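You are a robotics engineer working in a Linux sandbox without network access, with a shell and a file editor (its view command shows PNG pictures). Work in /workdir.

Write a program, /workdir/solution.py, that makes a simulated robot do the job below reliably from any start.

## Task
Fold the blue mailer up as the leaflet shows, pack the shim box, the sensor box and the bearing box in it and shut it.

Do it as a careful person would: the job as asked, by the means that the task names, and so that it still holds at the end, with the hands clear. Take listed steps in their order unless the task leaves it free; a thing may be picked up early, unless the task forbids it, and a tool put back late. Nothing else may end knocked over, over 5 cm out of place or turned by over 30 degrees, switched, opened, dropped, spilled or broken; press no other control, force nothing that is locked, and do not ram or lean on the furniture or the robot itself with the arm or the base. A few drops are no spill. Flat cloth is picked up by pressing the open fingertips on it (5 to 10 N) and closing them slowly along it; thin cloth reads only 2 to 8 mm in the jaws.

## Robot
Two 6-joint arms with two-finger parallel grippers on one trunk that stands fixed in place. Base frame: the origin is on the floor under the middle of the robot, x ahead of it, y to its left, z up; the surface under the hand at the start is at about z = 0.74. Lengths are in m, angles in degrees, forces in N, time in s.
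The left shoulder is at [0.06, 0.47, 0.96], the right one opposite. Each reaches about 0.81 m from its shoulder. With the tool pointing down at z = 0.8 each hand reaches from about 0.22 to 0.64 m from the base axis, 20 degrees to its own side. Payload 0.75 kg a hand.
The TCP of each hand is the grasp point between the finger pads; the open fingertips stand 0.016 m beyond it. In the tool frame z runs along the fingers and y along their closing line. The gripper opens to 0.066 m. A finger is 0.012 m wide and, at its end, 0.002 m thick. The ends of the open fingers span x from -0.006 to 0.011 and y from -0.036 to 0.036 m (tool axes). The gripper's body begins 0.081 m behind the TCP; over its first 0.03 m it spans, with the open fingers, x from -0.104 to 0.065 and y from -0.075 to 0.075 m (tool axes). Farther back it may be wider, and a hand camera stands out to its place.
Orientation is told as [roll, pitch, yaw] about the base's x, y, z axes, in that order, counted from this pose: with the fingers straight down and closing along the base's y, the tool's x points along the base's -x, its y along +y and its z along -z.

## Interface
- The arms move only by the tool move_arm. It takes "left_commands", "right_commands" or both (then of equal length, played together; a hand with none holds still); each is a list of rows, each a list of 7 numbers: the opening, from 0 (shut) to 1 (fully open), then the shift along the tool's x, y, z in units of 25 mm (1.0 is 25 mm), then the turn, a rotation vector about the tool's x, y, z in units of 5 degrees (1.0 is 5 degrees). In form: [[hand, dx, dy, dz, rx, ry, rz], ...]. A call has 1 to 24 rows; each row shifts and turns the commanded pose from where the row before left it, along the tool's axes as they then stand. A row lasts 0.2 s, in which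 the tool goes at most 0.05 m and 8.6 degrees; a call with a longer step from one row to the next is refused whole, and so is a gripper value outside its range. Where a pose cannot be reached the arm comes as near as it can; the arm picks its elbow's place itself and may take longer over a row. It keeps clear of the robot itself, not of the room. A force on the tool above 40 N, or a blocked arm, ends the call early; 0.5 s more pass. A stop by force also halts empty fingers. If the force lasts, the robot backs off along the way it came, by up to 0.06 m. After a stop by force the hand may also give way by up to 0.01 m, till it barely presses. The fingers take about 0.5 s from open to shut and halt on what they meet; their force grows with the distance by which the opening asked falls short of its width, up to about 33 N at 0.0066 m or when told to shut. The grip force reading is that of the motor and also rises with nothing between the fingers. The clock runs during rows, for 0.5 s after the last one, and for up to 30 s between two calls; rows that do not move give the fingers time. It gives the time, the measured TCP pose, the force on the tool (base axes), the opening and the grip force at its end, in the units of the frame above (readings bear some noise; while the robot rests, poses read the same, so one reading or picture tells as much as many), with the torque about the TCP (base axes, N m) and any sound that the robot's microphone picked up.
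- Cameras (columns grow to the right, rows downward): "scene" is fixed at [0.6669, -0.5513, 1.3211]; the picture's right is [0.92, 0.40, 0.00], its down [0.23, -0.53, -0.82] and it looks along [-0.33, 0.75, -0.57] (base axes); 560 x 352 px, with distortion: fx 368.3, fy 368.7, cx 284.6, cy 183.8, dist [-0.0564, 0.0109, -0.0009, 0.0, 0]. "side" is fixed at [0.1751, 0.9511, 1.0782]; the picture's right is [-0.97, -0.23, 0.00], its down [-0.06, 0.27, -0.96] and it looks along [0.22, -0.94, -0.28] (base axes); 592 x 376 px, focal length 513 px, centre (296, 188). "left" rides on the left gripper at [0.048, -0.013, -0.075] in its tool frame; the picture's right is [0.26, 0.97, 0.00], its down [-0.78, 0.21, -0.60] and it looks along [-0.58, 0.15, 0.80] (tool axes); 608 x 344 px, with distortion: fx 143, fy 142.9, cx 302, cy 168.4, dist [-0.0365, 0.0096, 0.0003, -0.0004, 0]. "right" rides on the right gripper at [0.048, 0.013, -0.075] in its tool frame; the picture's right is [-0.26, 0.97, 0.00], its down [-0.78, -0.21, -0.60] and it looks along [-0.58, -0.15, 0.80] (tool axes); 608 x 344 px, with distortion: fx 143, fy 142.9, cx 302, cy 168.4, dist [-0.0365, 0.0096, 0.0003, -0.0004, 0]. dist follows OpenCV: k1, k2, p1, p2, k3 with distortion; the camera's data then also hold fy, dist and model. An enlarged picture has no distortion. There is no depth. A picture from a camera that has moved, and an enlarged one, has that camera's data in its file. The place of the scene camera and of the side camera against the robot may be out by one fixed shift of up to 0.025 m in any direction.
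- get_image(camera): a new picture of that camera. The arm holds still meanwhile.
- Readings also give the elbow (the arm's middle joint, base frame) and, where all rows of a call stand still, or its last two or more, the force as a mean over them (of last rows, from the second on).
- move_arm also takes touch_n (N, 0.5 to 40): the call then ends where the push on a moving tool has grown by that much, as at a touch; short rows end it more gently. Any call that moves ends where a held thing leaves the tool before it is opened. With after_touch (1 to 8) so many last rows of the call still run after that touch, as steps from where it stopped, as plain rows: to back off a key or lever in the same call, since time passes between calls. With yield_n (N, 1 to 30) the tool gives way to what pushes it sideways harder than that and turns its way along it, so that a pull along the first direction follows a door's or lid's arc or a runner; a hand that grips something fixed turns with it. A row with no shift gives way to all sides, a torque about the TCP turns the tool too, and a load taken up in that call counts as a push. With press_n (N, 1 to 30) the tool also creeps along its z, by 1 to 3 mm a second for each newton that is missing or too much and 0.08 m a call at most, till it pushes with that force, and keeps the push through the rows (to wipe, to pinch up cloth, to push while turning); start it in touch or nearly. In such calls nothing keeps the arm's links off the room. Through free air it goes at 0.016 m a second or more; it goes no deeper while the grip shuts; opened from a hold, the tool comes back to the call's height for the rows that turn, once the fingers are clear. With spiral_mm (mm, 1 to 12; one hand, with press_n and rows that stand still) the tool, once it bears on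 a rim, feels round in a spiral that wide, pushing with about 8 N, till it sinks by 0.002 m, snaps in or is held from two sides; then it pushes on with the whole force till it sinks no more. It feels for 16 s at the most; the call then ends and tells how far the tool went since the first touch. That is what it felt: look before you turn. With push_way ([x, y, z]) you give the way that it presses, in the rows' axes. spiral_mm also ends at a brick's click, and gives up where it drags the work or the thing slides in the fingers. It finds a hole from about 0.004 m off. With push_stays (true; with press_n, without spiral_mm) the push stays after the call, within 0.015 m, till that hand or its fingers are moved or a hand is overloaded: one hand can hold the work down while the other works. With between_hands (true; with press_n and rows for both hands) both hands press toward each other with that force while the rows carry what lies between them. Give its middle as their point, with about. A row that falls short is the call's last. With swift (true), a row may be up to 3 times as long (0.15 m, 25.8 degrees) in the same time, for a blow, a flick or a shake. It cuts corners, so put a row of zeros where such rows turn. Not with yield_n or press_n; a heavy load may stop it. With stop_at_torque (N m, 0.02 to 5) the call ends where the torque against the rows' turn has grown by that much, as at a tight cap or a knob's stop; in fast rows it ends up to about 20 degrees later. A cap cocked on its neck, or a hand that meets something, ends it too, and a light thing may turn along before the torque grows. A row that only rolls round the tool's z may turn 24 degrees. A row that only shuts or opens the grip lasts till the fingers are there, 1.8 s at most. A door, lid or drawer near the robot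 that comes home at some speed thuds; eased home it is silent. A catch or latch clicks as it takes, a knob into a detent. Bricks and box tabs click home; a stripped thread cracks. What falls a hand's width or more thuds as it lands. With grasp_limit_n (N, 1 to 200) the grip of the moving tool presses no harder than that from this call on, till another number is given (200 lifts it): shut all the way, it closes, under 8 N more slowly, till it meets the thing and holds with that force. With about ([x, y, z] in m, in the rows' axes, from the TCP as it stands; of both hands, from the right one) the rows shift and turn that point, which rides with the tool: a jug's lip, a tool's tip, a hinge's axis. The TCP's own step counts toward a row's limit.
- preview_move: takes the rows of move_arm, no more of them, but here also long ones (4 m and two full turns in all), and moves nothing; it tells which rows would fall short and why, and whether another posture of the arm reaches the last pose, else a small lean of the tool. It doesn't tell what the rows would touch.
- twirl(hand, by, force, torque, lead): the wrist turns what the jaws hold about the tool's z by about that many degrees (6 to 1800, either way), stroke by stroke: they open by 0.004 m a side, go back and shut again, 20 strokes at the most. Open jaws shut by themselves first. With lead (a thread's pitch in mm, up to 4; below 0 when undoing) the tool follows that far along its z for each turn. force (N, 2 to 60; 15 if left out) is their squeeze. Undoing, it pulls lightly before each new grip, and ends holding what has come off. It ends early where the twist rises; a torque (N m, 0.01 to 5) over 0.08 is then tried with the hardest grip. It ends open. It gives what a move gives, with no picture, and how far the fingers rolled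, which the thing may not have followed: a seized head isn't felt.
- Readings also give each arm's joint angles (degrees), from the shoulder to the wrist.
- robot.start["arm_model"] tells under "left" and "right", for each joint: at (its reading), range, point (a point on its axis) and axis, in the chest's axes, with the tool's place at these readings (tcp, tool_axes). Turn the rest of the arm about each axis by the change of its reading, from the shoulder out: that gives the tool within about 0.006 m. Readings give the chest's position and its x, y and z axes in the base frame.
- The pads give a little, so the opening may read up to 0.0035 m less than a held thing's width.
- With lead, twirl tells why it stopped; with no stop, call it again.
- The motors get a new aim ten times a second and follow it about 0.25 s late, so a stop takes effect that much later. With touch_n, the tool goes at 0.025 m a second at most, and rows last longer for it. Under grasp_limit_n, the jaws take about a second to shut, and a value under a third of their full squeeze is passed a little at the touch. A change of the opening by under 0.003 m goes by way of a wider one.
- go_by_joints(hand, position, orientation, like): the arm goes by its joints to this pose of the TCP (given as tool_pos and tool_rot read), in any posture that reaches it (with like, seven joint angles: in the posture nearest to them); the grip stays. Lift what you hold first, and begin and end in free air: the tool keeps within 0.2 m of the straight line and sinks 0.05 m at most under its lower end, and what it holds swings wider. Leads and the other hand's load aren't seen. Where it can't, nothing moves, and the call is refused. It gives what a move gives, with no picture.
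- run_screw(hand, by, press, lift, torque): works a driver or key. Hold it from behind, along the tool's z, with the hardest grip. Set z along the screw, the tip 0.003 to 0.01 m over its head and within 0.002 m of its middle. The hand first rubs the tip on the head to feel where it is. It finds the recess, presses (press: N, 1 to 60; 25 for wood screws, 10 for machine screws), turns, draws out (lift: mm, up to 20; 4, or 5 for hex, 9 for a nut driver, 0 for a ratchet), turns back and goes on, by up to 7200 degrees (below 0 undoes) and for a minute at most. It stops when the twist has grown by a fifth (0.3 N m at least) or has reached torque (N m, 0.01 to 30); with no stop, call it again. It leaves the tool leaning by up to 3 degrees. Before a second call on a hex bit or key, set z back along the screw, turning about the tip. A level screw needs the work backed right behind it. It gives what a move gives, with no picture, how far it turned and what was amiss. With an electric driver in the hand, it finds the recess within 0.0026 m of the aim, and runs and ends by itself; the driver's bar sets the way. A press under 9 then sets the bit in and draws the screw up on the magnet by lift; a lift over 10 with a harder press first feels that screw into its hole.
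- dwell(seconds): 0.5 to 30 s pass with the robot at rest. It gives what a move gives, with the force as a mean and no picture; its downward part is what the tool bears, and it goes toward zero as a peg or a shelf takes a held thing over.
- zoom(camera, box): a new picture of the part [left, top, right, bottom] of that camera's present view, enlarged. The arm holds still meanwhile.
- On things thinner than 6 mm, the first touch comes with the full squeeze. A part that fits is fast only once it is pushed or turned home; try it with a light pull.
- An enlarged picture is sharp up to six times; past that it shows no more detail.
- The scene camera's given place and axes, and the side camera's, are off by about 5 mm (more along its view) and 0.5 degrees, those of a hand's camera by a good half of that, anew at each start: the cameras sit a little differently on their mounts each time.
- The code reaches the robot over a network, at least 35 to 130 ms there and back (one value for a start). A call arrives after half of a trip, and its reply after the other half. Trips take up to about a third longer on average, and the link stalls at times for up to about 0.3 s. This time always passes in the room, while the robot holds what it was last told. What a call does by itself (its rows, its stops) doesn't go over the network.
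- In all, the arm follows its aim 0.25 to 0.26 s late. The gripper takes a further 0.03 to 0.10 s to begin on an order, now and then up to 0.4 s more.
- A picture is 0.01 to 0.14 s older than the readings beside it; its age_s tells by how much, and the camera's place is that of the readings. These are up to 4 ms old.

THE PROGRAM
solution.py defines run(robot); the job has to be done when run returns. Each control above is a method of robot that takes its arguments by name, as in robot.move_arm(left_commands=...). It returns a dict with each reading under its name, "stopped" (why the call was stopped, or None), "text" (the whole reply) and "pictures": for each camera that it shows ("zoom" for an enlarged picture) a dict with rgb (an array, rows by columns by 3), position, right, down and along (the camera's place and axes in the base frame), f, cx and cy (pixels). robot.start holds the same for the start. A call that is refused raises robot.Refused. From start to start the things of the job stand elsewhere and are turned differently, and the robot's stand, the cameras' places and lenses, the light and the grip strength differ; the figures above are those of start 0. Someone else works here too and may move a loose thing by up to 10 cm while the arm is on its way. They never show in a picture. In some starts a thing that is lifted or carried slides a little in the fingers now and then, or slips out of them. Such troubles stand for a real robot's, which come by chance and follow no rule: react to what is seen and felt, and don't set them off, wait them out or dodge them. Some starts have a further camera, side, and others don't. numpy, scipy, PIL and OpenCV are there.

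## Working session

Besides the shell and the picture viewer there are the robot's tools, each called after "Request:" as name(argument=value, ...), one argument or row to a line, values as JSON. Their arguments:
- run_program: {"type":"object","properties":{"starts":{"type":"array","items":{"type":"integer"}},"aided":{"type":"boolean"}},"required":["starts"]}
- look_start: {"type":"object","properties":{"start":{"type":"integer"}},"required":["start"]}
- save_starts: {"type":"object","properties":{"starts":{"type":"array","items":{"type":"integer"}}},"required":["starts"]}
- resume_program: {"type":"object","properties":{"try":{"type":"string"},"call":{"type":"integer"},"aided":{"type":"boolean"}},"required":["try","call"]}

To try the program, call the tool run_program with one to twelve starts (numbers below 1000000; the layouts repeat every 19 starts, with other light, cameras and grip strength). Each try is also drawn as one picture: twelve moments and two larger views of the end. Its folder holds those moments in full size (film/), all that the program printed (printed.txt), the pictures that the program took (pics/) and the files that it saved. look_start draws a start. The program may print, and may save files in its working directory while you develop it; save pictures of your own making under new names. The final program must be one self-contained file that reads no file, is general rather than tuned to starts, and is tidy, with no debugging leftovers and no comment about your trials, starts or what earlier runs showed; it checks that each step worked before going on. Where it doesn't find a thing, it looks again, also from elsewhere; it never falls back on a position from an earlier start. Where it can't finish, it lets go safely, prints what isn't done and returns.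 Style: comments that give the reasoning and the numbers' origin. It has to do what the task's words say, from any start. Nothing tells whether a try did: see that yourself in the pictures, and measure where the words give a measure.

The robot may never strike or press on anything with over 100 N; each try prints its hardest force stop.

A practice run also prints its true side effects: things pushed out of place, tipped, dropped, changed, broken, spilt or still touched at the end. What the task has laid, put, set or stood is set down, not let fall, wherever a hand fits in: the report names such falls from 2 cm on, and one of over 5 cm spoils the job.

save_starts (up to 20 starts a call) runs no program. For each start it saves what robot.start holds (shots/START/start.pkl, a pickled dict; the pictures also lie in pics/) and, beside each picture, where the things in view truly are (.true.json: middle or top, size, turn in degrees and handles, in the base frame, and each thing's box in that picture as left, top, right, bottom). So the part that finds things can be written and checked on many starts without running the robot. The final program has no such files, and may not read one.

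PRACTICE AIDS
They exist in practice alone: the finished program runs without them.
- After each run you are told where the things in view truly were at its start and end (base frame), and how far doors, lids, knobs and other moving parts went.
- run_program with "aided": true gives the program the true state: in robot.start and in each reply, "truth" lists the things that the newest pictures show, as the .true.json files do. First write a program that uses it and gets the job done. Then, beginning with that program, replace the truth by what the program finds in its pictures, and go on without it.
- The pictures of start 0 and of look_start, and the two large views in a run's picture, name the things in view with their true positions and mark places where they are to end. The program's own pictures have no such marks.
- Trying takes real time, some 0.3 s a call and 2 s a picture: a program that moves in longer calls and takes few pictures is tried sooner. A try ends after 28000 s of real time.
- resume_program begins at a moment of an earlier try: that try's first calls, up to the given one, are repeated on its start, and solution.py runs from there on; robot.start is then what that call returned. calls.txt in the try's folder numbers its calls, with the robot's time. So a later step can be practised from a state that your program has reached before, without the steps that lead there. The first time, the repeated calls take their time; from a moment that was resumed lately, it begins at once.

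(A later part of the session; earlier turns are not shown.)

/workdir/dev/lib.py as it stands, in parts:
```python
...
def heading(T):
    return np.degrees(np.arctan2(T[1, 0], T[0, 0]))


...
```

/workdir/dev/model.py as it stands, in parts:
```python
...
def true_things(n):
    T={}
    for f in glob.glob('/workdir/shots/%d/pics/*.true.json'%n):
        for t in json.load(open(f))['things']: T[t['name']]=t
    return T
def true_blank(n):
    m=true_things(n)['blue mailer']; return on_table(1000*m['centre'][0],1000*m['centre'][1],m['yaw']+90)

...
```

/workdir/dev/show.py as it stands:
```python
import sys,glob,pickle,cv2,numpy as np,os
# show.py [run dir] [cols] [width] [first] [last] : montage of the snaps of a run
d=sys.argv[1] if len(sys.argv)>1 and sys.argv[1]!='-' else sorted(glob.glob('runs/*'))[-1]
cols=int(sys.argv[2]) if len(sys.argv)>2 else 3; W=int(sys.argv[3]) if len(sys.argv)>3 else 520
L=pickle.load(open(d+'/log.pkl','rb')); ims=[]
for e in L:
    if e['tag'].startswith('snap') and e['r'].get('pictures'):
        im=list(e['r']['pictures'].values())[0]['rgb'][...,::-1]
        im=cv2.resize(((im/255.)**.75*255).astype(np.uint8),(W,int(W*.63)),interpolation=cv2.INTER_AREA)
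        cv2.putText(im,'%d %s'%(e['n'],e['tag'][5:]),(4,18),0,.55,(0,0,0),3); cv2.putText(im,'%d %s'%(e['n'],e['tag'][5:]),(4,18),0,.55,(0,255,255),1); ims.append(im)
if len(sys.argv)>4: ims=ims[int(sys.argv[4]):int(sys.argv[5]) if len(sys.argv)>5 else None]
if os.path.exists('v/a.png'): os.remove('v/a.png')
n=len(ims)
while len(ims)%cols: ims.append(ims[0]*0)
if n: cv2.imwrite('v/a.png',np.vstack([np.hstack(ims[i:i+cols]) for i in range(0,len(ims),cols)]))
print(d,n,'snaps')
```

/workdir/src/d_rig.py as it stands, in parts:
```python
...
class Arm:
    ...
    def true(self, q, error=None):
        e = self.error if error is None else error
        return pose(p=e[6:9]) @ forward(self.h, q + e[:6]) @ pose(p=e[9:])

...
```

```bash
cd /workdir; cat src/c_blank.py src/d_rig.py
```

```text
# ---------------------------------------------------------------- the flat blank

# The mailer's frame: origin on the table under the middle of its floor, x toward the lid, y to the
# left. Its left half's outline was measured in a rectified, enlarged picture.
CARD = 3.0
HALF_OUTLINE = [
    (-129.5, 10.5), (-129.5, 90), (-127, 90), (-125.5, 117), (-111.5, 142.5), (-64.5, 142.5), (-60, 138),
    (-58, 138), (-58, 167), (-53.7, 167), (-51, 245), (51, 245), (53.7, 167), (58, 167), (58, 138), (60, 138),
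    (64.5, 142.5), (111.5, 142.5), (125.5, 117), (127, 90), (129.5, 90), (129.5, 82.5), (131.5, 82.5),
    (132.7, 90), (137.6, 104), (148.8, 120), (163, 134), (178.5, 146.2), (210.5, 146.2), (232, 82.5),
    (239.3, 82.5), (239.3, 77.7), (283.5, 77.7), (292, 76), (299, 71.3), (303.8, 64), (305.5, 55.7)]
OUTLINE = np.array(HALF_OUTLINE + [(x, -y) for x, y in HALF_OUTLINE[::-1]])


def outline_samples():
    """Points every 4 mm on the outline's longer edges (not on the tabs), with outward normals."""
    rows = []
    for a, b in zip(OUTLINE, OUTLINE[1:]):
        length, t = np.linalg.norm(b - a), unit(b - a)
        for s in np.arange(3, length - 2.9, 4):
            x, y = a + s * t
            if not (abs(y) > 244 and 17 < abs(x) < 43):
                rows.append([(x, y, 0), (-t[1], t[0], 0)])
    return np.array(rows).transpose(1, 0, 2)


RIM, RIM_OUT = outline_samples()


def blueness(r, b):
    """About +0.3 on the card and -0.3 on the table top, in any of the lights."""
    return (b - r) / (b + r + 20)


def table_grid(step, x=(50, 800), y=(-620, 620), z=TABLE):
    xs, ys = np.meshgrid(np.arange(*x, step), np.arange(*y, step))
    return np.dstack([xs, ys, np.full(xs.shape, z)])


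def spot_blank(view, near=None):
    """Rough pose of the flat blank and the share of it that agrees: the outline's best match in the
    picture seen from above. Blue counts for a pose inside the outline and against it outside, table
    colour the other way round, and whatever hides the table (the dark arms) not at all."""
    step, half = 4, 85
    if near is None:
        grid, yaws = table_grid(step, (-250, 950), (-750, 750)), np.arange(-180, 180, 3.0)
    else:
        grid = table_grid(step, near[0, 3] + vec(-400, 400), near[1, 3] + vec(-400, 400))
        yaws = heading(near) + np.arange(-10, 11, 2.0)
    top = view.from_above(grid)
    blue = blueness(top[..., 0], top[..., 2])
    evidence = np.float32(blue > 0.15) - np.float32(blue < -0.15)
    best = (None, -np.inf)
    for yaw in yaws:
        inside = np.zeros((2 * half + 1,) * 2, np.uint8)
        cv2.fillPoly(inside, [np.int32(np.round(OUTLINE @ rot(yaw * Z)[:2, :2].T / step) + half)], 1)
        template = np.float32(2.0 * inside - cv2.dilate(inside, np.ones((11, 11), np.uint8)))
        _, score, _, (i, j) = cv2.minMaxLoc(cv2.matchTemplate(evidence, template, cv2.TM_CCORR))
        if score / np.abs(template).sum() > best[1]:
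            best = (on_table(*grid[j + half, i + half, :2], yaw), score / np.abs(template).sum())
    return best


def fit_blank(view, T, reaches=(16, 12, 8, 5, 3, 3), spread=(20, 3.5)):
    """The camera's pose in the flat blank's frame, starting from T, with its information matrix."""
    x = np.zeros(6)
    for reach in reaches:
        now = T @ nudge(x)
        # Where the cut edge faces the camera, its foot borders on the table; elsewhere its top does.
        points = RIM + np.outer(((now[:3, 3] - RIM) * RIM_OUT).sum(1) < 0, CARD * Z)
        px, n = view.across(points, np.cross(RIM_OUT, Z), RIM_OUT, now)
        steps = np.arange(-reach - 4, reach + 4.1, 0.5)
        r, _, b = view.sample(px[:, None] + steps[:, None] * n[:, None])
        blue, allowed = blueness(r, b), np.zeros(r.shape, bool)
        allowed[:, 8:-8] = (blue[:, :-16] > 0.1) & (blue[:, 15:-1] < -0.08) & (blue[:, 12:-4] < -0.05) \
            & (r[:, 12:-4] > 60)
        offset, ok = steepest(r, allowed, steps, reach, 15)
        ok &= view.within(px)
        if ok.sum() < 30:
            return None
        P, seen, n = points[ok], (px + offset[:, None] * n)[ok], n[ok]

        def errors(x):
            return ((view.project(P, T @ nudge(x)) - seen) * n).sum(1)
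        x, info = refine(errors, x, np.repeat(np.float64(spread), 3), max(0.5, reach / 4))
    return (T @ nudge(x), info) if np.median(np.abs(errors(x))) < 0.4 else None


# ---------------------------------------------------------------- the arms

# Fitted to where the joints come to rest: each stops short of its command by FRICTION, against
# its last movement, and the shoulder hangs lower than commanded by SAG per metre of outreach.
# STIFFNESS (N m per radian) is the slope of the force reading against each joint's lag.
FRICTION = vec(0.13, 0.65, 0.42, 0.15, 0.22, 0.2)
SAG = 0.8
STIFFNESS = vec(80, 150, 150, 25, 100, 10)
FULL_GAP = 66.0
ROW = 0.2
NO_PUSH = np.zeros(3)


class Arm:
    """One arm: what it was told, what it reads and where it truly is."""

    def __init__(self, h, reading):
        self.h = h
        self.error = np.zeros(12)       # joint offsets, shift of the arm's foot, shift of the tool
        self.mount = mount(h)
        self.update(reading)
        self.restart()

    def update(self, reading):
        roll, pitch, yaw = reading[self.h + "_tool_rot"]
        self.read = pose(rot(yaw * Z) @ rot(pitch * Y) @ rot(roll * X) @ DOWN,
                         1000 * np.array(reading[self.h + "_tool_pos"]))
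        self.q = inverse(self.h, self.read)
        self.gap = 1000 * reading[self.h + "_finger_gap"]
        self.force = np.array(reading[self.h + "_wrist_force"])

    def restart(self):
        """At the start and after a stop, the robot's command is the pose that it reads."""
        self.command, self.aim, self.aim_gap = self.read, self.T, min(self.gap, FULL_GAP)
        self.q_aim, self.drag, self.bias, self.push = self.q, np.zeros(6), np.zeros(6), np.zeros(3)

    def true(self, q, error=None):
        e = self.error if error is None else error
        return pose(p=e[6:9]) @ forward(self.h, q + e[:6]) @ pose(p=e[9:])

    def joints(self, T):
        """The readings at which the tool truly has the pose T."""
        e = self.error
        return inverse(self.h, pose(p=-e[6:9]) @ T @ pose(p=-e[9:])) - e[:6]

    @property
    def T(self):
        return self.true(self.q)

    def lead(self, q):
        """How far the joints' commands must lie from q to hold the arm there with its push."""
        outreach = np.linalg.norm((links(self.h, q)[1] - shoulder(self.h))[:2])
        lead = self.bias + FRICTION * self.drag - SAG * outreach / 1000 * np.eye(6)[1]
        if self.push.any():
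            work = [self.push @ (at(forward(self.h, q + 0.01 * e), tip()) - at(forward(self.h, q), tip()))
                    for e in np.eye(6)]
            lead = lead + np.degrees(np.array(work) / 1000 / np.radians(0.01) / STIFFNESS)
        return lead

    def learn(self, share=0.4):
        """In free air, what is left between aim and reading is an error of the lead."""
        self.bias = np.clip(self.bias + share * np.clip(self.q_aim - self.q, -1, 1), -2.5, 2.5)
        self.q_aim = self.q

    def from_here(self):
        """Plan on from where the tool is, not from where it was meant to be."""
        self.aim, self.q_aim = self.T, self.q

    def row(self, T, gap):
        """The row of move_arm that aims the tool at T, leading each joint by its friction."""
        q = self.joints(T)
        self.drag = np.clip(self.drag + (q - self.q_aim) / 0.1, -1, 1)
        step = apart(self.command, forward(self.h, q + self.lead(q)))
        step /= max(1, np.linalg.norm(step[:3]) / 49, np.linalg.norm(step[3:]) / 8.5)
        self.command = self.command @ nudge(step)
        self.aim, self.q_aim, self.aim_gap = T, q, gap
        return [float(np.clip(gap / FULL_GAP, 0, 1))] + (step / vec(25, 25, 25, 5, 5, 5)).tolist()


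class Rig:
    """Both arms and the cameras, in the true base frame."""

    def __init__(self, robot):
        self.robot = robot
        self.arms = {h: Arm(h, robot.start) for h in SIDE}
        self.scene_fix = np.eye(4)
        self.heard = ""

    def __getitem__(self, h):
        return self.arms[h]

    def take(self, reading):
        for arm in self.arms.values():
            arm.update(reading)
        self.heard += reading["text"]
        return reading

    def move(self, ways, speed=120.0, spin=35.0, free=True, least=0.2):
        """Lead the hands through their waypoints together. ways maps a hand to a list of poses,
        (pose, gap) or (pose, gap, push); lists are of equal length. Speeds are per second, and a leg
        lasts least seconds or more. free tells that the hands end on nothing firmer than a flap."""
        rows = {h: [] for h in ways}
        for legs in zip(*ways.values()):
            starts = [(self[h].aim, self[h].aim_gap, self[h].push) for h in ways]
            ends = [(leg if isinstance(leg, tuple) else (leg,)) for leg in legs]
            ends = [end + start[len(end):] for start, end in zip(starts, ends)]
            steps = [apart(start[0], end[0]) for start, end in zip(starts, ends)]
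            seconds = max(max(np.linalg.norm(s[:3]) / speed, np.linalg.norm(s[3:]) / spin, least) for s in steps)
            count = int(np.ceil(seconds / ROW - 1e-6))
            for h, (A, gap_a, push_a), (B, gap_b, push_b) in zip(ways, starts, ends):
                for t in np.arange(1, count + 1) / count:
                    self[h].push = push_a + t * (push_b - push_a)
                    rows[h].append(self[h].row(blend(A, B, t), gap_a + t * (gap_b - gap_a)))
        for i in range(0, len(rows[h]), 24):
            reading = self.take(self.robot.move_arm(**{h + "_commands": rows[h][i:i + 24] for h in ways}))
            if reading["stopped"]:
                for arm in self.arms.values():
                    arm.restart()
                raise GiveUp("a move was stopped: %s" % reading["stopped"])
        for h in ways:
            if free and not self[h].push.any():
                self[h].learn()

    def wait(self, seconds):
        self.take(self.robot.dwell(seconds=float(seconds)))

    def settle(self, *hands, within=0.8):
        """In free air: correct what friction has left between the tools and their aims."""
        for _ in range(3):
            off = [h for h in hands if np.linalg.norm(apart(self[h].T, self[h].aim)[:3]) > within]
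            if off:
                self.move({h: [self[h].aim] for h in off})

    def hold(self, h, T, newtons=8.0):
        """Come down from just above T until the fingertips rest on the card, and keep it down. The
        push is given to the joints as torques: a command straight down would drag the card along."""
        arm = self[h]
        self.move({h: [pose(p=6 * Z) @ T]}, 60)
        self.settle(h)
        self.move({h: [pose(p=-1.5 * Z) @ T]}, 20, free=False)
        arm.from_here()
        arm.drag, arm.push = np.zeros(6), -newtons * Z
        self.move({h: [arm.aim] * 2})

    def let_up(self, h, by=25.0):
        """End a hold and rise straight up."""
        arm = self[h]
        arm.from_here()
        arm.push = np.zeros(3)
        self.move({h: [arm.aim, pose(p=by * Z) @ arm.aim]}, 80)

    def look(self, camera, box=None):
        """A picture, with the camera's pose as well as it is known."""
        if box is None:
            view = View(self.robot.get_image(camera=camera)["pictures"][camera])
        else:
            view = View(self.robot.zoom(camera=camera, box=[int(b) for b in box])["pictures"]["zoom"])
        if camera in SIDE:
            view.T = self[camera].T @ self[camera].mount
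        elif camera == "scene":
            view.T = self.scene_fix @ view.T
        return view


def parked(h):
    """Beside the work, high enough to pass over anything on the table."""
    return placed(tilted(0, 0, -40 * SIDE[h]), (310, 340 * SIDE[h], 960))


def calibrate(rig, blank):
    """Each hand looks at the flat blank from several poses. One fit then gives the blank's pose and
    the errors of both arms, so that the fingertips are known against the card to about 1 mm."""
    sights = []
    for h, s in SIDE.items():
        arm, views, qs = rig[h], [], []
        # x and y of the fingertips from the blank's middle, their height, and the tool's lean and yaw
        for x, y, z, toward, tilt, yaw in (
                (40, 150, 110, -60, 5, -30), (50, 60, 120, -10, 30, 20), (130, 60, 110, -60, 25, -30),
                (60, -20, 90, -90, 40, -80), (30, 60, 100, -150, 25, -130), (50, 170, 90, -120, 10, -170)):
            point = blank[:3, 3] + (x, s * y, z)
            point[0], point[1] = max(point[0], 320), s * max(s * point[1], y - 40)
            rig.move({h: [placed(tilted(s * toward, tilt, s * yaw), point)]}, 200, 40)
            views.append(rig.look(h))
            qs.append(arm.q)
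        rig.move({h: [parked(h)]}, 200, 40)
        arm.mount = find_mount(h, views, arm.gap)
        for view, q in zip(views, qs):
            view.T = arm.true(q) @ arm.mount
            fit = fit_blank(view, inv(spot_blank(view, blank)[0]) @ view.T)
            if fit:
                # 0.5 mm and 0.1 degrees of play in the joints come on top of the picture's own error
                spread = np.linalg.inv(fit[1]) + np.diag(np.repeat([0.5, 0.1], 3) ** 2)
                sights.append((h, q, fit[0], np.linalg.cholesky(np.linalg.inv(spread)).T))
        if sum(sight[0] == h for sight in sights) < 4:
            raise GiveUp("the %s hand's camera cannot make out the blank" % h)
    spread = np.r_[np.tile([1, 1, 1, 2, 2, 5, 2, 2, 2, 0.7, 0.7, 0.7], 2), 30, 30, 5]

    def errors(x):
        place = blank @ pose(rot(x[26] * Z), (x[24], x[25], 0))
        return np.concatenate([x / spread] + [
            weight @ apart(seen, inv(place) @ rig[h].true(q, x[:12] if h == "left" else x[12:24]) @ rig[h].mount)
            for h, q, seen, weight in sights])
    x = least_squares(errors, least_squares(errors, np.zeros(27)).x, loss="soft_l1", f_scale=1.5).x
    rig["left"].error, rig["right"].error = x[:12], x[12:24]
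    for arm in rig.arms.values():
        arm.aim = arm.true(arm.q_aim)
    return blank @ pose(rot(x[26] * Z), (x[24], x[25], 0))
```

```bash
cd /workdir; cat build.sh out.sh dev/harness.py dev/x7.py dev/model.py
```

```text
#!/bin/bash
# usage: build.sh dev/experiment.py [checkpoint path]
cd /workdir; cat src/*.py dev/harness.py $1 > solution.py
if [ -n "$2" ]; then echo "CK='/workdir/$2'" >> solution.py; python3 -c "import pickle;print('resume at call',pickle.load(open('$2','rb'))['n'])"; else echo "CK=None" >> solution.py; fi
cat src/*.py > dev/lib.py; python3 -m py_compile solution.py
#!/bin/bash
cd /workdir; d=$(ls -d runs/* | tail -1); cat $d/out.txt; python3 dev/show.py $d ${@:-3}; date +%H:%M

# ================= development only =================
import pickle, os, sys, time
np.set_printoptions(precision=1,suppress=True,linewidth=200)
class Spy:
    def __init__(s,robot,n=0):
        s.robot=robot; s.start=robot.start; s.Refused=robot.Refused; s.n=n; s.log=[]; s.last=robot.start; s.rig=None; s.tag=''
    def __getattr__(s,name):
        f=getattr(s.robot,name)
        def call(**k):
            r=f(**k); s.n+=1
            if 'clock' in r: s.last=r
            elif 'truth' in r: s.last=dict(s.last,truth=r['truth'])
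            e=dict(n=s.n,name=name,k=k,r=dict(r),tag=s.tag)
            if s.rig: e['arms']={h:dict(a.__dict__) for h,a in s.rig.arms.items()}; e['scene_fix']=s.rig.scene_fix
            s.log.append(e)
            for line in r.get('text','').split('\n'):
                if 'clock' in r and not line.startswith(('left','right','chest','clock')): say('   [%d] TEXT'%s.n,line[:300])
            return r
        return call
_out=None
def say(*a):
    global _out
    if _out is None: _out=open('out.txt','w')
    print(*a,file=_out,flush=True)
SHORT={'front wall':'F','back wall':'B','lid':'lid','tuck flap':'tuck'}
for _s in ('left','right'):
    for _k,_v in (('front ear','fe'),('back ear','be'),('outer wall','out'),('wall top','top'),('inner wall','in'),('lid wing','wing')): SHORT[_s+' '+_k]=_s[0].upper()+_v
def truth(rig,only=None):
    tr={t['name']:t for t in rig.robot.last.get('truth',[])}; o=[]
    if 'blue mailer' in tr: m=tr['blue mailer']; o.append('M(%d,%d,%d y%d t%s)'%(*(1000*np.array(m['centre'])-[0,0,741]),wrap(m['yaw']+90),m['tilt']))
    for k,v in SHORT.items():
        t=tr.get('blue mailer '+k)
        if t and (only is None and abs(t['now'])>0.6 or only and v in only.split()): o.append('%s=%d'%(v,round(t['now'])))
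    return ' '.join(o)
def snap(rig,centre,cam='scene',w=200,name=''):
    P=View(rig.robot.start0[cam]); px=P.project(np.array(centre,float)); d=at(inv(P.T),centre)[2]; r=P.f[0]*w/d
    b=np.clip([px[0]-r,px[1]-.63*r,px[0]+r,px[1]+.63*r],0,np.r_[P.size,P.size])
    t=rig.robot.tag; rig.robot.tag='snap '+name; v=rig.look(cam,b); rig.robot.tag=t; return v
def checkpoint(name,rig,**state):
    d={k:v for k,v in rig.__dict__.items() if k!='robot'}
    pickle.dump(dict(n=rig.robot.n,arms={h:a.__dict__ for h,a in rig.arms.items()},rig={k:v for k,v in d.items() if k!='arms'},state=state,start0=rig.robot.start0),open('ck_%s.pkl'%name,'wb'))
    say('CHECKPOINT',name,'call',rig.robot.n,'t=%.0f'%rig.robot.last.get('clock',0))
def begin(robot,ck=None):
    spy=Spy(robot)
    if ck is None:
        rig=Rig(spy); spy.start0={k:v for k,v in robot.start['pictures'].items()}; state={}
    else:
        c=pickle.load(open(ck,'rb')); rig=Rig.__new__(Rig); rig.__dict__.update(c['rig']); rig.robot=spy; rig.arms={}
        for h,d in c['arms'].items(): a=Arm.__new__(Arm); a.__dict__.update(d); rig.arms[h]=a
        spy.n=c['n']; spy.start0=c['start0']; state=c['state']
    spy.rig=rig
    return rig,state
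def run(robot):
    rig,state=begin(robot,CK)
    try: experiment(rig,**state)
    except Exception:
        import traceback; say(traceback.format_exc()[-1200:])
    pickle.dump(rig.robot.log,open('log.pkl','wb'))
def now(rig,short):
    n='blue mailer '+{v:k for k,v in SHORT.items()}[short]
    t={t['name']:t for t in rig.robot.last['truth']}.get(n); return t['now'] if t else np.nan
def true_place(rig):
    m={t['name']:t for t in rig.robot.last['truth']}['blue mailer']; return on_table(1000*m['centre'][0],1000*m['centre'][1],m['yaw']+90)
def pry(rig,h,edge,length,R,part,angle,rep,wait=0):
    """edge: frame at the foot of the cut edge, x outward"""
    a=rig[h]; out=edge[:3,0]
    def to(x,z): return placed(R,at(edge,(x,0,z)),part)
    rig.move({h:[(to(8,40),66),to(4,7)]},80)
    rig.move({h:[to(4,-1)]},15,free=False); rep('down')
    z=at(inv(edge)@a.T,part)[2]; a.from_here()
    rig.move({h:[(to(-2,z),66,-2.5*out-2*Z),(to(-2,z),66,-2.5*out+0*Z)]},least=0.8); rep('  in')
    rig.move({h:[(to(-2,z+1),66,-2.5*out+1*Z)]},least=1); rep('  off')
    rig.move({h:[(to(-2-length*(1-cosd(t)),z+length*sind(t)),66,-2*(out*cosd(t)+Z*sind(t))) for t in np.linspace(0,angle,6)[1:]]},20); rep('  up')
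    if wait: rig.wait(wait)
    a.from_here(); rig.move({h:[(to(7,length*sind(angle)+2),66,NO_PUSH)]},40); rep('  back')
def experiment(rig,blank=None):
    B=blank[:3,:3]
    snap(rig,at(blank,(60,120,30)),'side',200)
    grip=placed(tilted(80,45,-10),(-10,0,CARD+1.7))
    rig.move({'right':[(pose(p=30*Z)@blank@grip,0)]}); rig.hold('right',blank@grip,8)
    h='left'; a=rig[h]; part=tip(1,66)
    def rep(t,only=None): say(t,at(inv(blank)@a.T,part),truth(rig,only))
    for tilt,edges in ((25,((0,245,72),(80,142.5,52),(195,146.2,64))),(12,((0,245,72),(80,142.5,52),(195,146.2,64))),(35,((0,245,72),(80,142.5,52)))):
        for x,y,L in edges:
            say('--',tilt,x,y); pry(rig,h,blank@pose(rot(90*Z),(x,y,0)),L,B@tilted(-90,tilt,0),part,10,rep)
            rig.move({h:[pose(p=40*Z)@a.aim]})
import sys,pickle,itertools,glob,json; sys.path.insert(0,'/workdir/dev'); from lib import *
from scipy.spatial import ConvexHull
np.set_printoptions(precision=1,suppress=True,linewidth=200)
def box(x,y,z): return np.array(list(itertools.product(x,y,z)),float)
def hand_parts(h,gap):
    P={}
    for s in (1,-1):
        f=np.vstack([box((-1.4,8),(0,2.4),(16,)),box((-33,25),(4.5,25),(-46,)),box((-25,17),(6,32),(-78,))])
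        P['finger%+d'%s]=(f+(0,gap/2,0))*(1,s,1)
    P['rail']=box((-33,22),(-80,80),(-78,-110))
    P['camera']=box((22,66),-12.7*SIDE[h]+vec(-11,11),(-68,-98))
    P['motor']=box((-30,22),(-23,23),(-110,-215))
    P['bracket']=np.vstack([box((-104,),(-23,23),(-81,-112)),box((-30,),(-23,23),(-120,-150))])
    return P
def draw_hull(im,view,P,col,k=1):
    px=view.project(P)*k+(k-1)/2
    cv2.polylines(im,[np.int32(px[ConvexHull(px).vertices]*16)],True,col,1,cv2.LINE_AA,4)
def draw_line(im,view,a,b,col,k=1):
    P=np.linspace(a,b,30); P=P[at(inv(view.T),P)[:,2]>50]
    if len(P)>1: cv2.polylines(im,[np.int32((view.project(P)*k+(k-1)/2)*16)],False,col,1,cv2.LINE_AA,4)
def bright(rgb,k=1,g=.6): return cv2.resize(((rgb[...,::-1]/255.)**g*255).astype(np.uint8),None,fx=k,fy=k,interpolation=cv2.INTER_CUBIC)
def start(n): return pickle.load(open('/workdir/shots/%d/start.pkl'%n,'rb'))
def true_things(n):
    T={}
    for f in glob.glob('/workdir/shots/%d/pics/*.true.json'%n):
        for t in json.load(open(f))['things']: T[t['name']]=t
    return T
def true_blank(n):
    m=true_things(n)['blue mailer']; return on_table(1000*m['centre'][0],1000*m['centre'][1],m['yaw']+90)

def _sym(p): return p+[(x,-y) for x,y in p[::-1]]
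PANELS={'floor':(None,None,None,_sym([(-56.5,93.2),(56.5,93.2)])),
 'F':('floor',(-56.5,0),Y,_sym([(-129.5,90),(-56.5,90)])),
 'B':('floor',(56.5,0),-Y,_sym([(56.5,90),(129.5,90)])),
 'lid':('B',(129.5,0),-Y,_sym([(129.5,82.5),(239.3,82.5)])),
 'tuck':('lid',(239.3,0),-Y,_sym([(239.3,77.7),(283.5,77.7),(299,71.3),(305.5,55.7)]))}
for _n,_s in (('L',1),('R',-1)):
    _m=lambda p:[(x,_s*y) for x,y in p][::_s]
    _ear=[(60,90),(60,138),(64.5,142.5),(111.5,142.5),(125.5,117),(127,90)]
    PANELS[_n+'be']=('B',(0,90*_s),_s*X,_m(_ear)); PANELS[_n+'fe']=('F',(0,90*_s),_s*X,_m([(-x,y) for x,y in _ear[::-1]]))
    PANELS[_n+'wing']=('lid',(0,82.2*_s),_s*X,_m([(131.5,82.5),(137.6,104),(148.8,120),(178.5,146.2),(210.5,146.2),(232,82.5)]))
    PANELS[_n+'out']=('floor',(0,93.2*_s),_s*X,_m([(-58,93.2),(-58,166.2),(58,166.2),(58,93.2)]))
    PANELS[_n+'top']=(_n+'out',(0,166.2*_s),_s*X,_m([(-53.7,166.2),(-53.7,173.1),(53.7,173.1),(53.7,166.2)]))
    PANELS[_n+'in']=(_n+'top',(0,173.1*_s),_s*X,_m([(-53.7,173.1),(-51,245),(51,245),(53.7,173.1)]))
def frames(ang):
    T={'floor':np.eye(4)}
    for n,(par,p,ax,_) in PANELS.items():
        if par: T[n]=T[par]@turn_about(vec(*p,1.5),ang.get(n,0)*ax)
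    return T
def slab(n): p=np.array(PANELS[n][3],float); return np.vstack([np.c_[p,np.full(len(p),z)] for z in (0,3)])
def gjk(A,B):
    """distance between convex hulls (Frank-Wolfe / Gilbert); 0 if they meet"""
    from scipy.optimize import nnls
    M=np.vstack([np.c_[A.T,-B.T],np.r_[np.ones(len(A)),np.zeros(len(B))]*1e4,np.r_[np.zeros(len(A)),np.ones(len(B))]*1e4])
    return nnls(M,vec(0,0,0,1e4,1e4),maxiter=2000)[1]
def arm_parts(h,T,gap):
    P={k:at(T,v) for k,v in hand_parts(h,gap).items()}
    e,w,_=links(h,inverse(h,T)); u=unit(w-e); a=unit(np.cross(u,Z)); b=np.cross(u,a)
    P['forearm']=np.array([c+28*(i*a+j*b) for c in (e,w+20*u) for i in (1,-1) for j in (1,-1)])
    return P
ROOM={'table':box((0,900),(-700,700),(700,740)),'plate':box((-200,172),(-620,620),(783,835)),
      'leaflet':np.vstack([box((640,800),(-250,320),(740,)),box((760,),(-250,320),(1020,))])}
def clear(h,T,gap,blank,ang,other=None,skip=(),lim=12):
    """list of (distance, hand part, thing) below lim"""
    H=arm_parts(h,T,gap); O=dict(ROOM); F=frames(ang)
    O.update({n:at(blank@F[n],slab(n)) for n in PANELS})
    if other is not None: O.update({'o_'+k:v for k,v in arm_parts(*other).items()})
    out=[]
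    for a,A in H.items():
        for b,Bp in O.items():
            if b in skip or (a,b) in skip: continue
            if (np.maximum(A.min(0)-Bp.max(0),Bp.min(0)-A.max(0))>lim).any(): continue
            c=A.mean(0); d=gjk(A-c,Bp-c)
            if d<lim: out.append((round(d,1),a,b))
    return sorted(out)
def report(tag,h,T,gap,blank,ang,other=None,skip=(),lim=8):
    print(tag,'slack %.0f'%slack(h,T),'q',np.round(inverse(h,T)).astype(int),' '.join('%s/%s:%.0f'%(a.replace('finger','f'),b,d) for d,a,b in clear(h,T,gap,blank,ang,other,skip,lim)))
def sketch(items,blank,ang,dirs=((200,25),(90,0),(180,0),(180,89)),size=380,span=520,centre=(0,0,70)):
    """painter's-algorithm orthographic views; items = [(h,T,gap)]"""
    S=[(at(blank@frames(ang)[n],slab(n)),(230,160,90)) for n in PANELS]
    for it in items:
        if isinstance(it,np.ndarray): S.append((it,(80,200,80))); continue
        h,T,gap=it; S+=[(v,(90,90,200) if h=='left' else (90,170,170)) for v in arm_parts(h,T,gap).values()]
    S.append((ROOM['plate'].clip((100,-300,0),(999,300,999)),(120,120,120)))
    ims=[]; c=at(blank,centre)
    for az,el in dirs:
        w=blank[:3,:3]@vec(cosd(az)*cosd(el),sind(az)*cosd(el),sind(el)); r=unit(np.cross(Z,w)); u=np.cross(w,r); k=size/span
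        im=np.full((size,size,3),255,np.uint8); zb=np.full((size,size),-1e9); gx,gy=np.meshgrid(np.arange(size),np.arange(size))
        for P,col in S:
            if col==(120,120,120) and w[0]<-.3 and el<60: continue
            Q=np.c_[(P-c)@r*k+size/2,size/2-(P-c)@u*k,(P-c)@w*k]; hull=ConvexHull(Q)
            for s,eq in zip(hull.simplices,hull.equations):
                if eq[2]<1e-3: continue
                m=np.zeros((size,size),np.uint8); cv2.fillConvexPoly(m,np.int32(np.round(Q[s,:2])),1); m=m>0
                d=np.clip(-(eq[0]*gx+eq[1]*gy+eq[3])/eq[2],Q[s,2].min(),Q[s,2].max()); m&=d>zb; zb[m]=d[m]
                im[m]=np.clip(np.array(col)*(0.65+0.3*eq[2]-0.2*eq[1]+.15*eq[0]),0,255)
        if el==0: cv2.line(im,(0,int(size/2+centre[2]*k)),(size,int(size/2+centre[2]*k)),(0,0,0),1)
        ims.append(im)
    return np.hstack(ims)
```

View /workdir/start0/pics/000_scene.png

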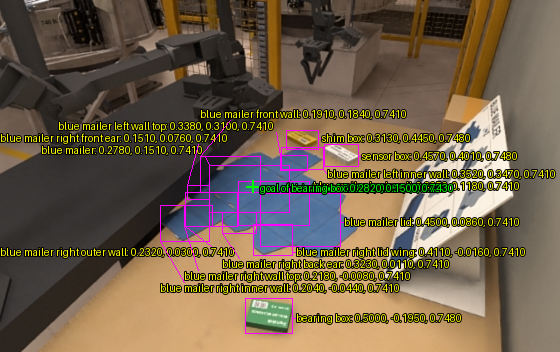

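View /workdir/start0/pics/000_side.png

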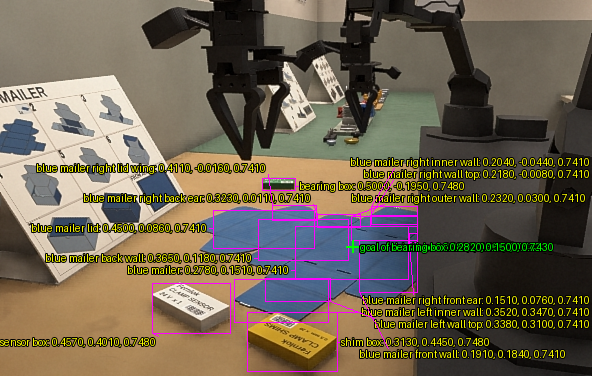

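```bash
cd /workdir; ls v | head -50; cat dev/p1.py dev/show.py; cat runs/015_start3/out.txt | tail -50; python3 - <<'E'
import sys; sys.path.insert(0,'dev')
from model import *
for n in range(19):
    T=true_things(n); b=true_blank(n)
    s='%2d blank (%.0f,%.0f) %.0f '%(n,b[0,3],b[1,3],heading(b))
    for k,t in T.items():
        if 'mailer' in k: continue
        c=t.get('centre') or t.get('top') or t.get('middle')
        s+=' | %s (%.0f,%.0f) %s'%(k[:9],1000*c[0],1000*c[1],t.get('yaw'))
    print(s)
E
```

```text
a.png
b.png
pnp.pkl
scenes.png
from model import *
blank=on_table(310,0,0); B=blank[:3,:3]; h='left'; ims=[]
hold=('right',placed(B@tilted(90,30,90),at(blank,(-10,-70,5.3))),66)
for th,roll,tilt,gap,ear in ((12,0,50,66,44),(30,20,55,66,35),(60,50,60,66,20),(90,80,60,66,0),(120,100,60,50,0),(150,120,60,35,0)):
    ang=dict(B=th,Lbe=ear); P=at(blank@frames(ang)['B'],(56.5+58,78,0))
    R=B@tilted(-90,tilt,0)@rot(roll*Z)
    if (R[:,1]@(B@X))<0 and roll>0: R=B@tilted(-90,tilt,0)@rot(-roll*Z)
    T=placed(R,P,tip(1,gap)); report(str(th),h,T,gap,blank,ang,hold)
    if th in (12,90,150): ims.append(sketch([(h,T,gap),hold],blank,ang))
cv2.imwrite('v/a.png',np.vstack(ims))
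import sys,glob,pickle,cv2,numpy as np,os
# show.py [run dir] [cols] [width] [first] [last] : montage of the snaps of a run
d=sys.argv[1] if len(sys.argv)>1 and sys.argv[1]!='-' else sorted(glob.glob('runs/*'))[-1]
cols=int(sys.argv[2]) if len(sys.argv)>2 else 3; W=int(sys.argv[3]) if len(sys.argv)>3 else 520
L=pickle.load(open(d+'/log.pkl','rb')); ims=[]
for e in L:
    if e['tag'].startswith('snap') and e['r'].get('pictures'):
        im=list(e['r']['pictures'].values())[0]['rgb'][...,::-1]
        im=cv2.resize(((im/255.)**.75*255).astype(np.uint8),(W,int(W*.63)),interpolation=cv2.INTER_AREA)
        cv2.putText(im,'%d %s'%(e['n'],e['tag'][5:]),(4,18),0,.55,(0,0,0),3); cv2.putText(im,'%d %s'%(e['n'],e['tag'][5:]),(4,18),0,.55,(0,255,255),1); ims.append(im)
if len(sys.argv)>4: ims=ims[int(sys.argv[4]):int(sys.argv[5]) if len(sys.argv)>5 else None]
if os.path.exists('v/a.png'): os.remove('v/a.png')
n=len(ims)
while len(ims)%cols: ims.append(ims[0]*0)
if n: cv2.imwrite('v/a.png',np.vstack([np.hstack(ims[i:i+cols]) for i in range(0,len(ims),cols)]))
print(d,n,'snaps')
-- 25 0 245
down [  0.7 248.5   1.2] M(299,41,0 y-14 t0)
  in [  1.8 245.5   1.6] M(299,41,0 y-14 t0)
  off [  3.1 245.3   1.9] M(299,41,0 y-14 t0)
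  up [  0.7 237.6  13.2] M(299,41,0 y-14 t0) Ltop=1
  back [ -1.5 251.   13.3] M(299,41,0 y-14 t0) Ltop=1
-- 25 80 142.5
down [ 80.5 146.8   1.2] M(299,41,0 y-14 t0) Ltop=1
  in [ 83.  143.    1.5] M(299,41,0 y-14 t0) Ltop=1
  off [ 82.9 143.1   2. ] M(298,41,0 y-14 t0) Lbe=1 Ltop=1
  up [ 77.1 133.    7.7] M(298,40,0 y-14 t0) Lbe=1 Ltop=1
  back [ 75.7 149.6   7.2] M(298,40,0 y-14 t0) Lbe=1 Ltop=1
-- 25 195 146.2
down [195.  150.5   1.4] M(298,40,0 y-14 t0) Lbe=1
  in [198.1 145.4   1.5] M(299,40,0 y-15 t0) Lbe=1
  off [198.9 144.2   3.9] M(299,40,0 y-15 t0) Lbe=1 Lwing=2
  up [192.2 132.7   9.3] M(299,40,0 y-15 t0) Lbe=1 Lwing=1
  back [194.3 155.2   8. ] M(299,40,0 y-15 t0) Lbe=1 Lwing=1
-- 12 0 245
down [  1.5 248.6   0.9] M(299,40,0 y-15 t0) Lbe=1
  in [  1.6 244.5   1. ] M(299,40,0 y-15 t0) Lbe=1
  off [  1.9 244.6   3.3] M(299,40,0 y-15 t0) Lbe=1 Lout=1
  up [  3.4 243.6  14.6] M(299,40,0 y-15 t0) Lbe=1 Lout=4 Ltop=3 Lin=2
  back [ -1.3 252.   15.5] M(299,40,0 y-15 t0) Lbe=1 Ltop=1 Lin=1
-- 12 80 142.5
down [ 80.3 146.1   0.8] M(299,40,0 y-15 t0) Lbe=1 Ltop=1 Lin=1 Lwing=1
  in [ 79.4 141.5   1. ] M(299,40,0 y-15 t0) Lbe=1 Ltop=1 Lin=1 Lwing=1
  off [ 79.8 141.3   1.4] M(299,40,0 y-15 t0) Lbe=2 Ltop=1 Lin=1 Lwing=1
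  up [ 79.9 141.    6. ] M(299,40,0 y-15 t0) Lbe=7 Ltop=1 Lin=1 Lwing=1
  back [ 78.3 151.5   7.8] M(299,40,0 y-15 t0) Ltop=1 Lin=1 Lwing=1
-- 12 195 146.2
down [194.9 149.2   0.8] M(299,40,0 y-15 t0) Lwing=1
  in [194.5 142.    2. ] M(299,39,0 y-15 t0) Lwing=2
  off [195.3 141.    1.2] M(299,39,0 y-16 t0) Lwing=1
  up [195.1 141.3   7. ] M(299,39,0 y-16 t0) B=1 Lwing=5
  back [193.7 155.3   7.9] M(299,39,0 y-16 t0) Lwing=1
-- 35 0 245
down [  2.3 248.9   1.9] M(299,39,0 y-16 t0) Ltop=1 Lin=1
  in [  0.6 242.6   1.9] M(299,39,0 y-16 t0) Lout=1 Ltop=1 Lin=1
  off [  1.6 241.4   6.1] M(299,39,0 y-16 t0) Lout=3 Ltop=1 Lin=1
  up [ -0.  240.6  16.4] M(299,39,0 y-16 t0) Lout=5 Ltop=3 Lin=2
  back [ -0.7 253.9  15.3] M(299,39,0 y-16 t0) Ltop=1 Lin=1
-- 35 80 142.5
down [ 80.2 147.    1.6] M(299,39,0 y-16 t0) Ltop=1 Lin=1 Lwing=1
  in [ 83.4 140.5   1.9] M(299,39,0 y-16 t0) Ltop=1 Lin=1 Lwing=1
  off [ 82.7 140.5   2.2] M(299,39,0 y-16 t0) Ltop=1 Lin=1 Lwing=1
  up [ 77.6 133.2   8.9] M(299,39,0 y-16 t0) Ltop=1 Lin=1 Lwing=1
  back [ 76.9 150.1   7.2] M(299,39,0 y-16 t0) Ltop=1 Lin=1 Lwing=1
 0 blank (278,151) -21  | shim box (313,445) -25.0 | sensor bo (457,401) 153.0 | bearing b (500,-195) -167.0
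 1 blank (298,-24) 29  | shim box (337,450) 135.0 | sensor bo (496,313) 99.0 | bearing b (226,-379) 143.0
 2 blank (242,35) 0  | shim box (231,360) 98.0 | sensor bo (465,265) 146.0 | bearing b (400,-411) -59.0
 3 blank (298,39) -14  | shim box (271,462) -147.0 | sensor bo (504,224) -7.0 | bearing b (380,-288) 25.0
 4 blank (326,52) -12  | shim box (288,431) 56.0 | sensor bo (512,355) 133.0 | bearing b (477,-179) 53.0
 5 blank (325,-38) 0  | shim box (286,310) -30.0 | sensor bo (487,288) -142.0 | bearing b (262,-357) -35.0
 6 blank (280,10) 38  | shim box (302,397) -137.0 | sensor bo (461,358) -9.0 | bearing b (351,-330) -135.0
 7 blank (264,54) -7  | shim box (346,429) 47.0 | sensor bo (460,252) -44.0 | bearing b (443,-397) -105.0
 8 blank (263,25) -7  | shim box (214,327) -70.0 | sensor bo (433,343) -59.0 | bearing b (274,-344) -130.0
 9 blank (295,95) -12  | shim box (322,478) -82.0 | sensor bo (510,310) 103.0 | bearing b (255,-241) 24.0
10 blank (262,-91) 6  | shim box (484,121) 169.0 | sensor bo (269,253) 75.0 | bearing b (501,-428) 77.0
11 blank (292,50) -3  | shim box (455,315) -59.0 | sensor bo (325,497) 96.0 | bearing b (261,-254) -100.0
12 blank (238,156) 13  | shim box (516,374) -112.0 | sensor bo (324,417) 104.0 | bearing b (242,-336) 69.0
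13 blank (287,149) -28  | shim box (273,468) -91.0 | sensor bo (353,472) 90.0 | bearing b (491,-213) 172.0
14 blank (338,41) -9  | shim box (336,375) -79.0 | sensor bo (517,320) -60.0 | bearing b (523,-359) -116.0
15 blank (299,33) -3  | shim box (495,265) 76.0 | sensor bo (241,386) -3.0 | bearing b (371,-341) 90.0
16 blank (250,0) -4  | shim box (283,337) 78.0 | sensor bo (451,325) -135.0 | bearing b (303,-337) 179.0
17 blank (325,24) -29  | shim box (375,316) 27.0 | sensor bo (570,266) 93.0 | bearing b (338,-410) 19.0
18 blank (314,-28) -17  | shim box (276,217) -167.0 | sensor bo (442,291) 47.0 | bearing b (443,-356) -94.0
```

```bash
cd /workdir
python3 - <<'E'
import json,glob
for f in glob.glob('/workdir/shots/1/pics/*scene.true.json'):
    d=json.load(open(f))
    print([k for k in d])
    for t in d['things'][:7]: print(t)
E
cat dev/x5.py; cat dev/x6.py | head -20
```

```text
['time_s', 'things']
{'name': 'blue mailer', 'centre': [0.298, -0.024, 0.741], 'size': [0.186, 0.113, 0.003], 'yaw': -61.0, 'tilt': 0, 'foot_top_z': [0.74, 0.743], 'box': [249, 187, 326, 239]}
{'name': 'shim box', 'centre': [0.337, 0.45, 0.748], 'size': [0.09, 0.052, 0.016], 'yaw': 135.0, 'tilt': 0, 'foot_top_z': [0.74, 0.756], 'box': [254, 120, 282, 135]}
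{'name': 'blue mailer inside', 'top': [0.301, -0.022, 0.743], 'size': [0.142, 0.086], 'yaw': -61.0}
{'name': 'sensor box', 'centre': [0.496, 0.313, 0.748], 'size': [0.1, 0.046, 0.017], 'yaw': 99.0, 'tilt': 0, 'foot_top_z': [0.74, 0.757], 'box': [308, 131, 332, 150]}
{'name': 'bearing box', 'centre': [0.226, -0.379, 0.748], 'size': [0.075, 0.05, 0.016], 'yaw': 143.0, 'tilt': 0, 'foot_top_z': [0.74, 0.756], 'box': [271, 312, 316, 352]}
{'name': 'blue mailer left lid wing', 'centre': [0.407, 0.16, 0.741], 'handles': [[0.402, 0.191, 0.741]], 'moves': 'turns', 'axis': [0.88, 0.48, 0.0], 'pivot': [0.419, 0.136, 0.741], 'now': 0.0, 'shut_open': [90.0, 0.0], 'box': [297, 161, 324, 179]}
{'name': 'blue mailer left back ear', 'centre': [0.323, 0.121, 0.741], 'handles': [[0.31, 0.136, 0.741]], 'moves': 'turns', 'axis': [0.88, 0.48, 0.0], 'pivot': [0.337, 0.1, 0.741], 'now': 0.0, 'shut_open': [90.0, 0.0], 'box': [271, 172, 299, 187]}
def experiment(rig,blank=None):
    B=blank[:3,:3]
    R=B@tilted(90,30,90); P=at(blank,(0,-60,CARD+2.3))
    rig.move({'right':[(placed(R,P+30*Z),66)]}); rig.hold('right',placed(R,P)); say('hold',at(inv(blank)@rig['right'].T,tip()),rig['right'].force)
    h='left'; a=rig[h]; part=tip(1,66)
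    def rep(t,only=None): say(t,at(inv(blank)@a.T,part),a.force@B,truth(rig,only))
    def to(x,y,z): return placed(R,at(blank,(x,y,z)),part)
    def close(name):
        c=View(rig.robot.start0[h]); px=c.project(part,a.mount); rig.robot.tag='snap '+name
        rig.look(h,[px[0]-50,px[1]-32,px[0]+50,px[1]+31]); rig.robot.tag=''
    for tilt in (10,30,45,55):
        R=B@tilted(-90,tilt,0); x,y=0,245
        say('--- tilt',tilt)
        rig.move({h:[to(x,y+5,40),to(x,y+5,8)]}); rig.settle(h); rep('above')
        for z in (3,0,-2): rig.move({h:[to(x,y+5,z)]},20,free=False); rep('down %d'%z)
        for d in (-2,-8): rig.move({h:[to(x,y+d,-1)]},20,free=False); rep('in %d'%d)
        close('tilt %d in'%tilt)
        for z in (1,3,6,12):
            rig.move({h:[to(x,y-8,z)]},20,free=False); rep('up %d'%z)
            if z==6: close('up 6')
        rig.move({h:[to(x,y+15,12)]},30); rep('off')
def experiment(rig,blank=None):
    fix=blank@inv(true_place(rig))
    snap(rig,at(blank,(100,60,30)),'side',200)
    h='right'; a=rig[h]; grip=placed(tilted(90,25,90),(0,-40,CARD+2))
    rig.move({h:[(pose(p=30*Z)@blank@grip,66)]}); rig.hold(h,blank@grip,6)
    rel=inv(blank)@a.T; goal=on_table(330,0,0)
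    for i in range(3):
        rig.move({h:[goal@rel]*2},40,15); say('drag',at(a.T@inv(rel),(0,0,0)),heading(a.T@inv(rel)),truth(rig))
        a.push[:2]+=0.35*(goal@rel-a.T)[:2,3]
    rig.let_up(h); blank=fix@true_place(rig); B=blank[:3,:3]; say(truth(rig))
    grip=placed(tilted(90,35,90),(0,-158,CARD+2.7))
    rig.move({h:[pose(p=30*Z)@blank@grip]}); rig.hold(h,blank@grip,10); blank=fix@true_place(rig); B=blank[:3,:3]
    checkpoint('held',rig,blank=blank)
    h='left'; a=rig[h]; part=tip(1,66)
    def rep(t,only=None): say(t,at(inv(blank)@a.T,part),truth(rig,only))
    def to(x,y,z,t=50,roll=0): return placed(B@tilted(-90,t,0)@rot(-roll*Z),at(blank,(x,y,z)),part)
    x,y,L=108,142.5,52.5
    for attempt in range(3):
        rig.move({h:[to(x,y+8,40),to(x,y+4,8)]},80)
        rig.move({h:[to(x,y+4,0)]},20,free=False); rep('down')
```

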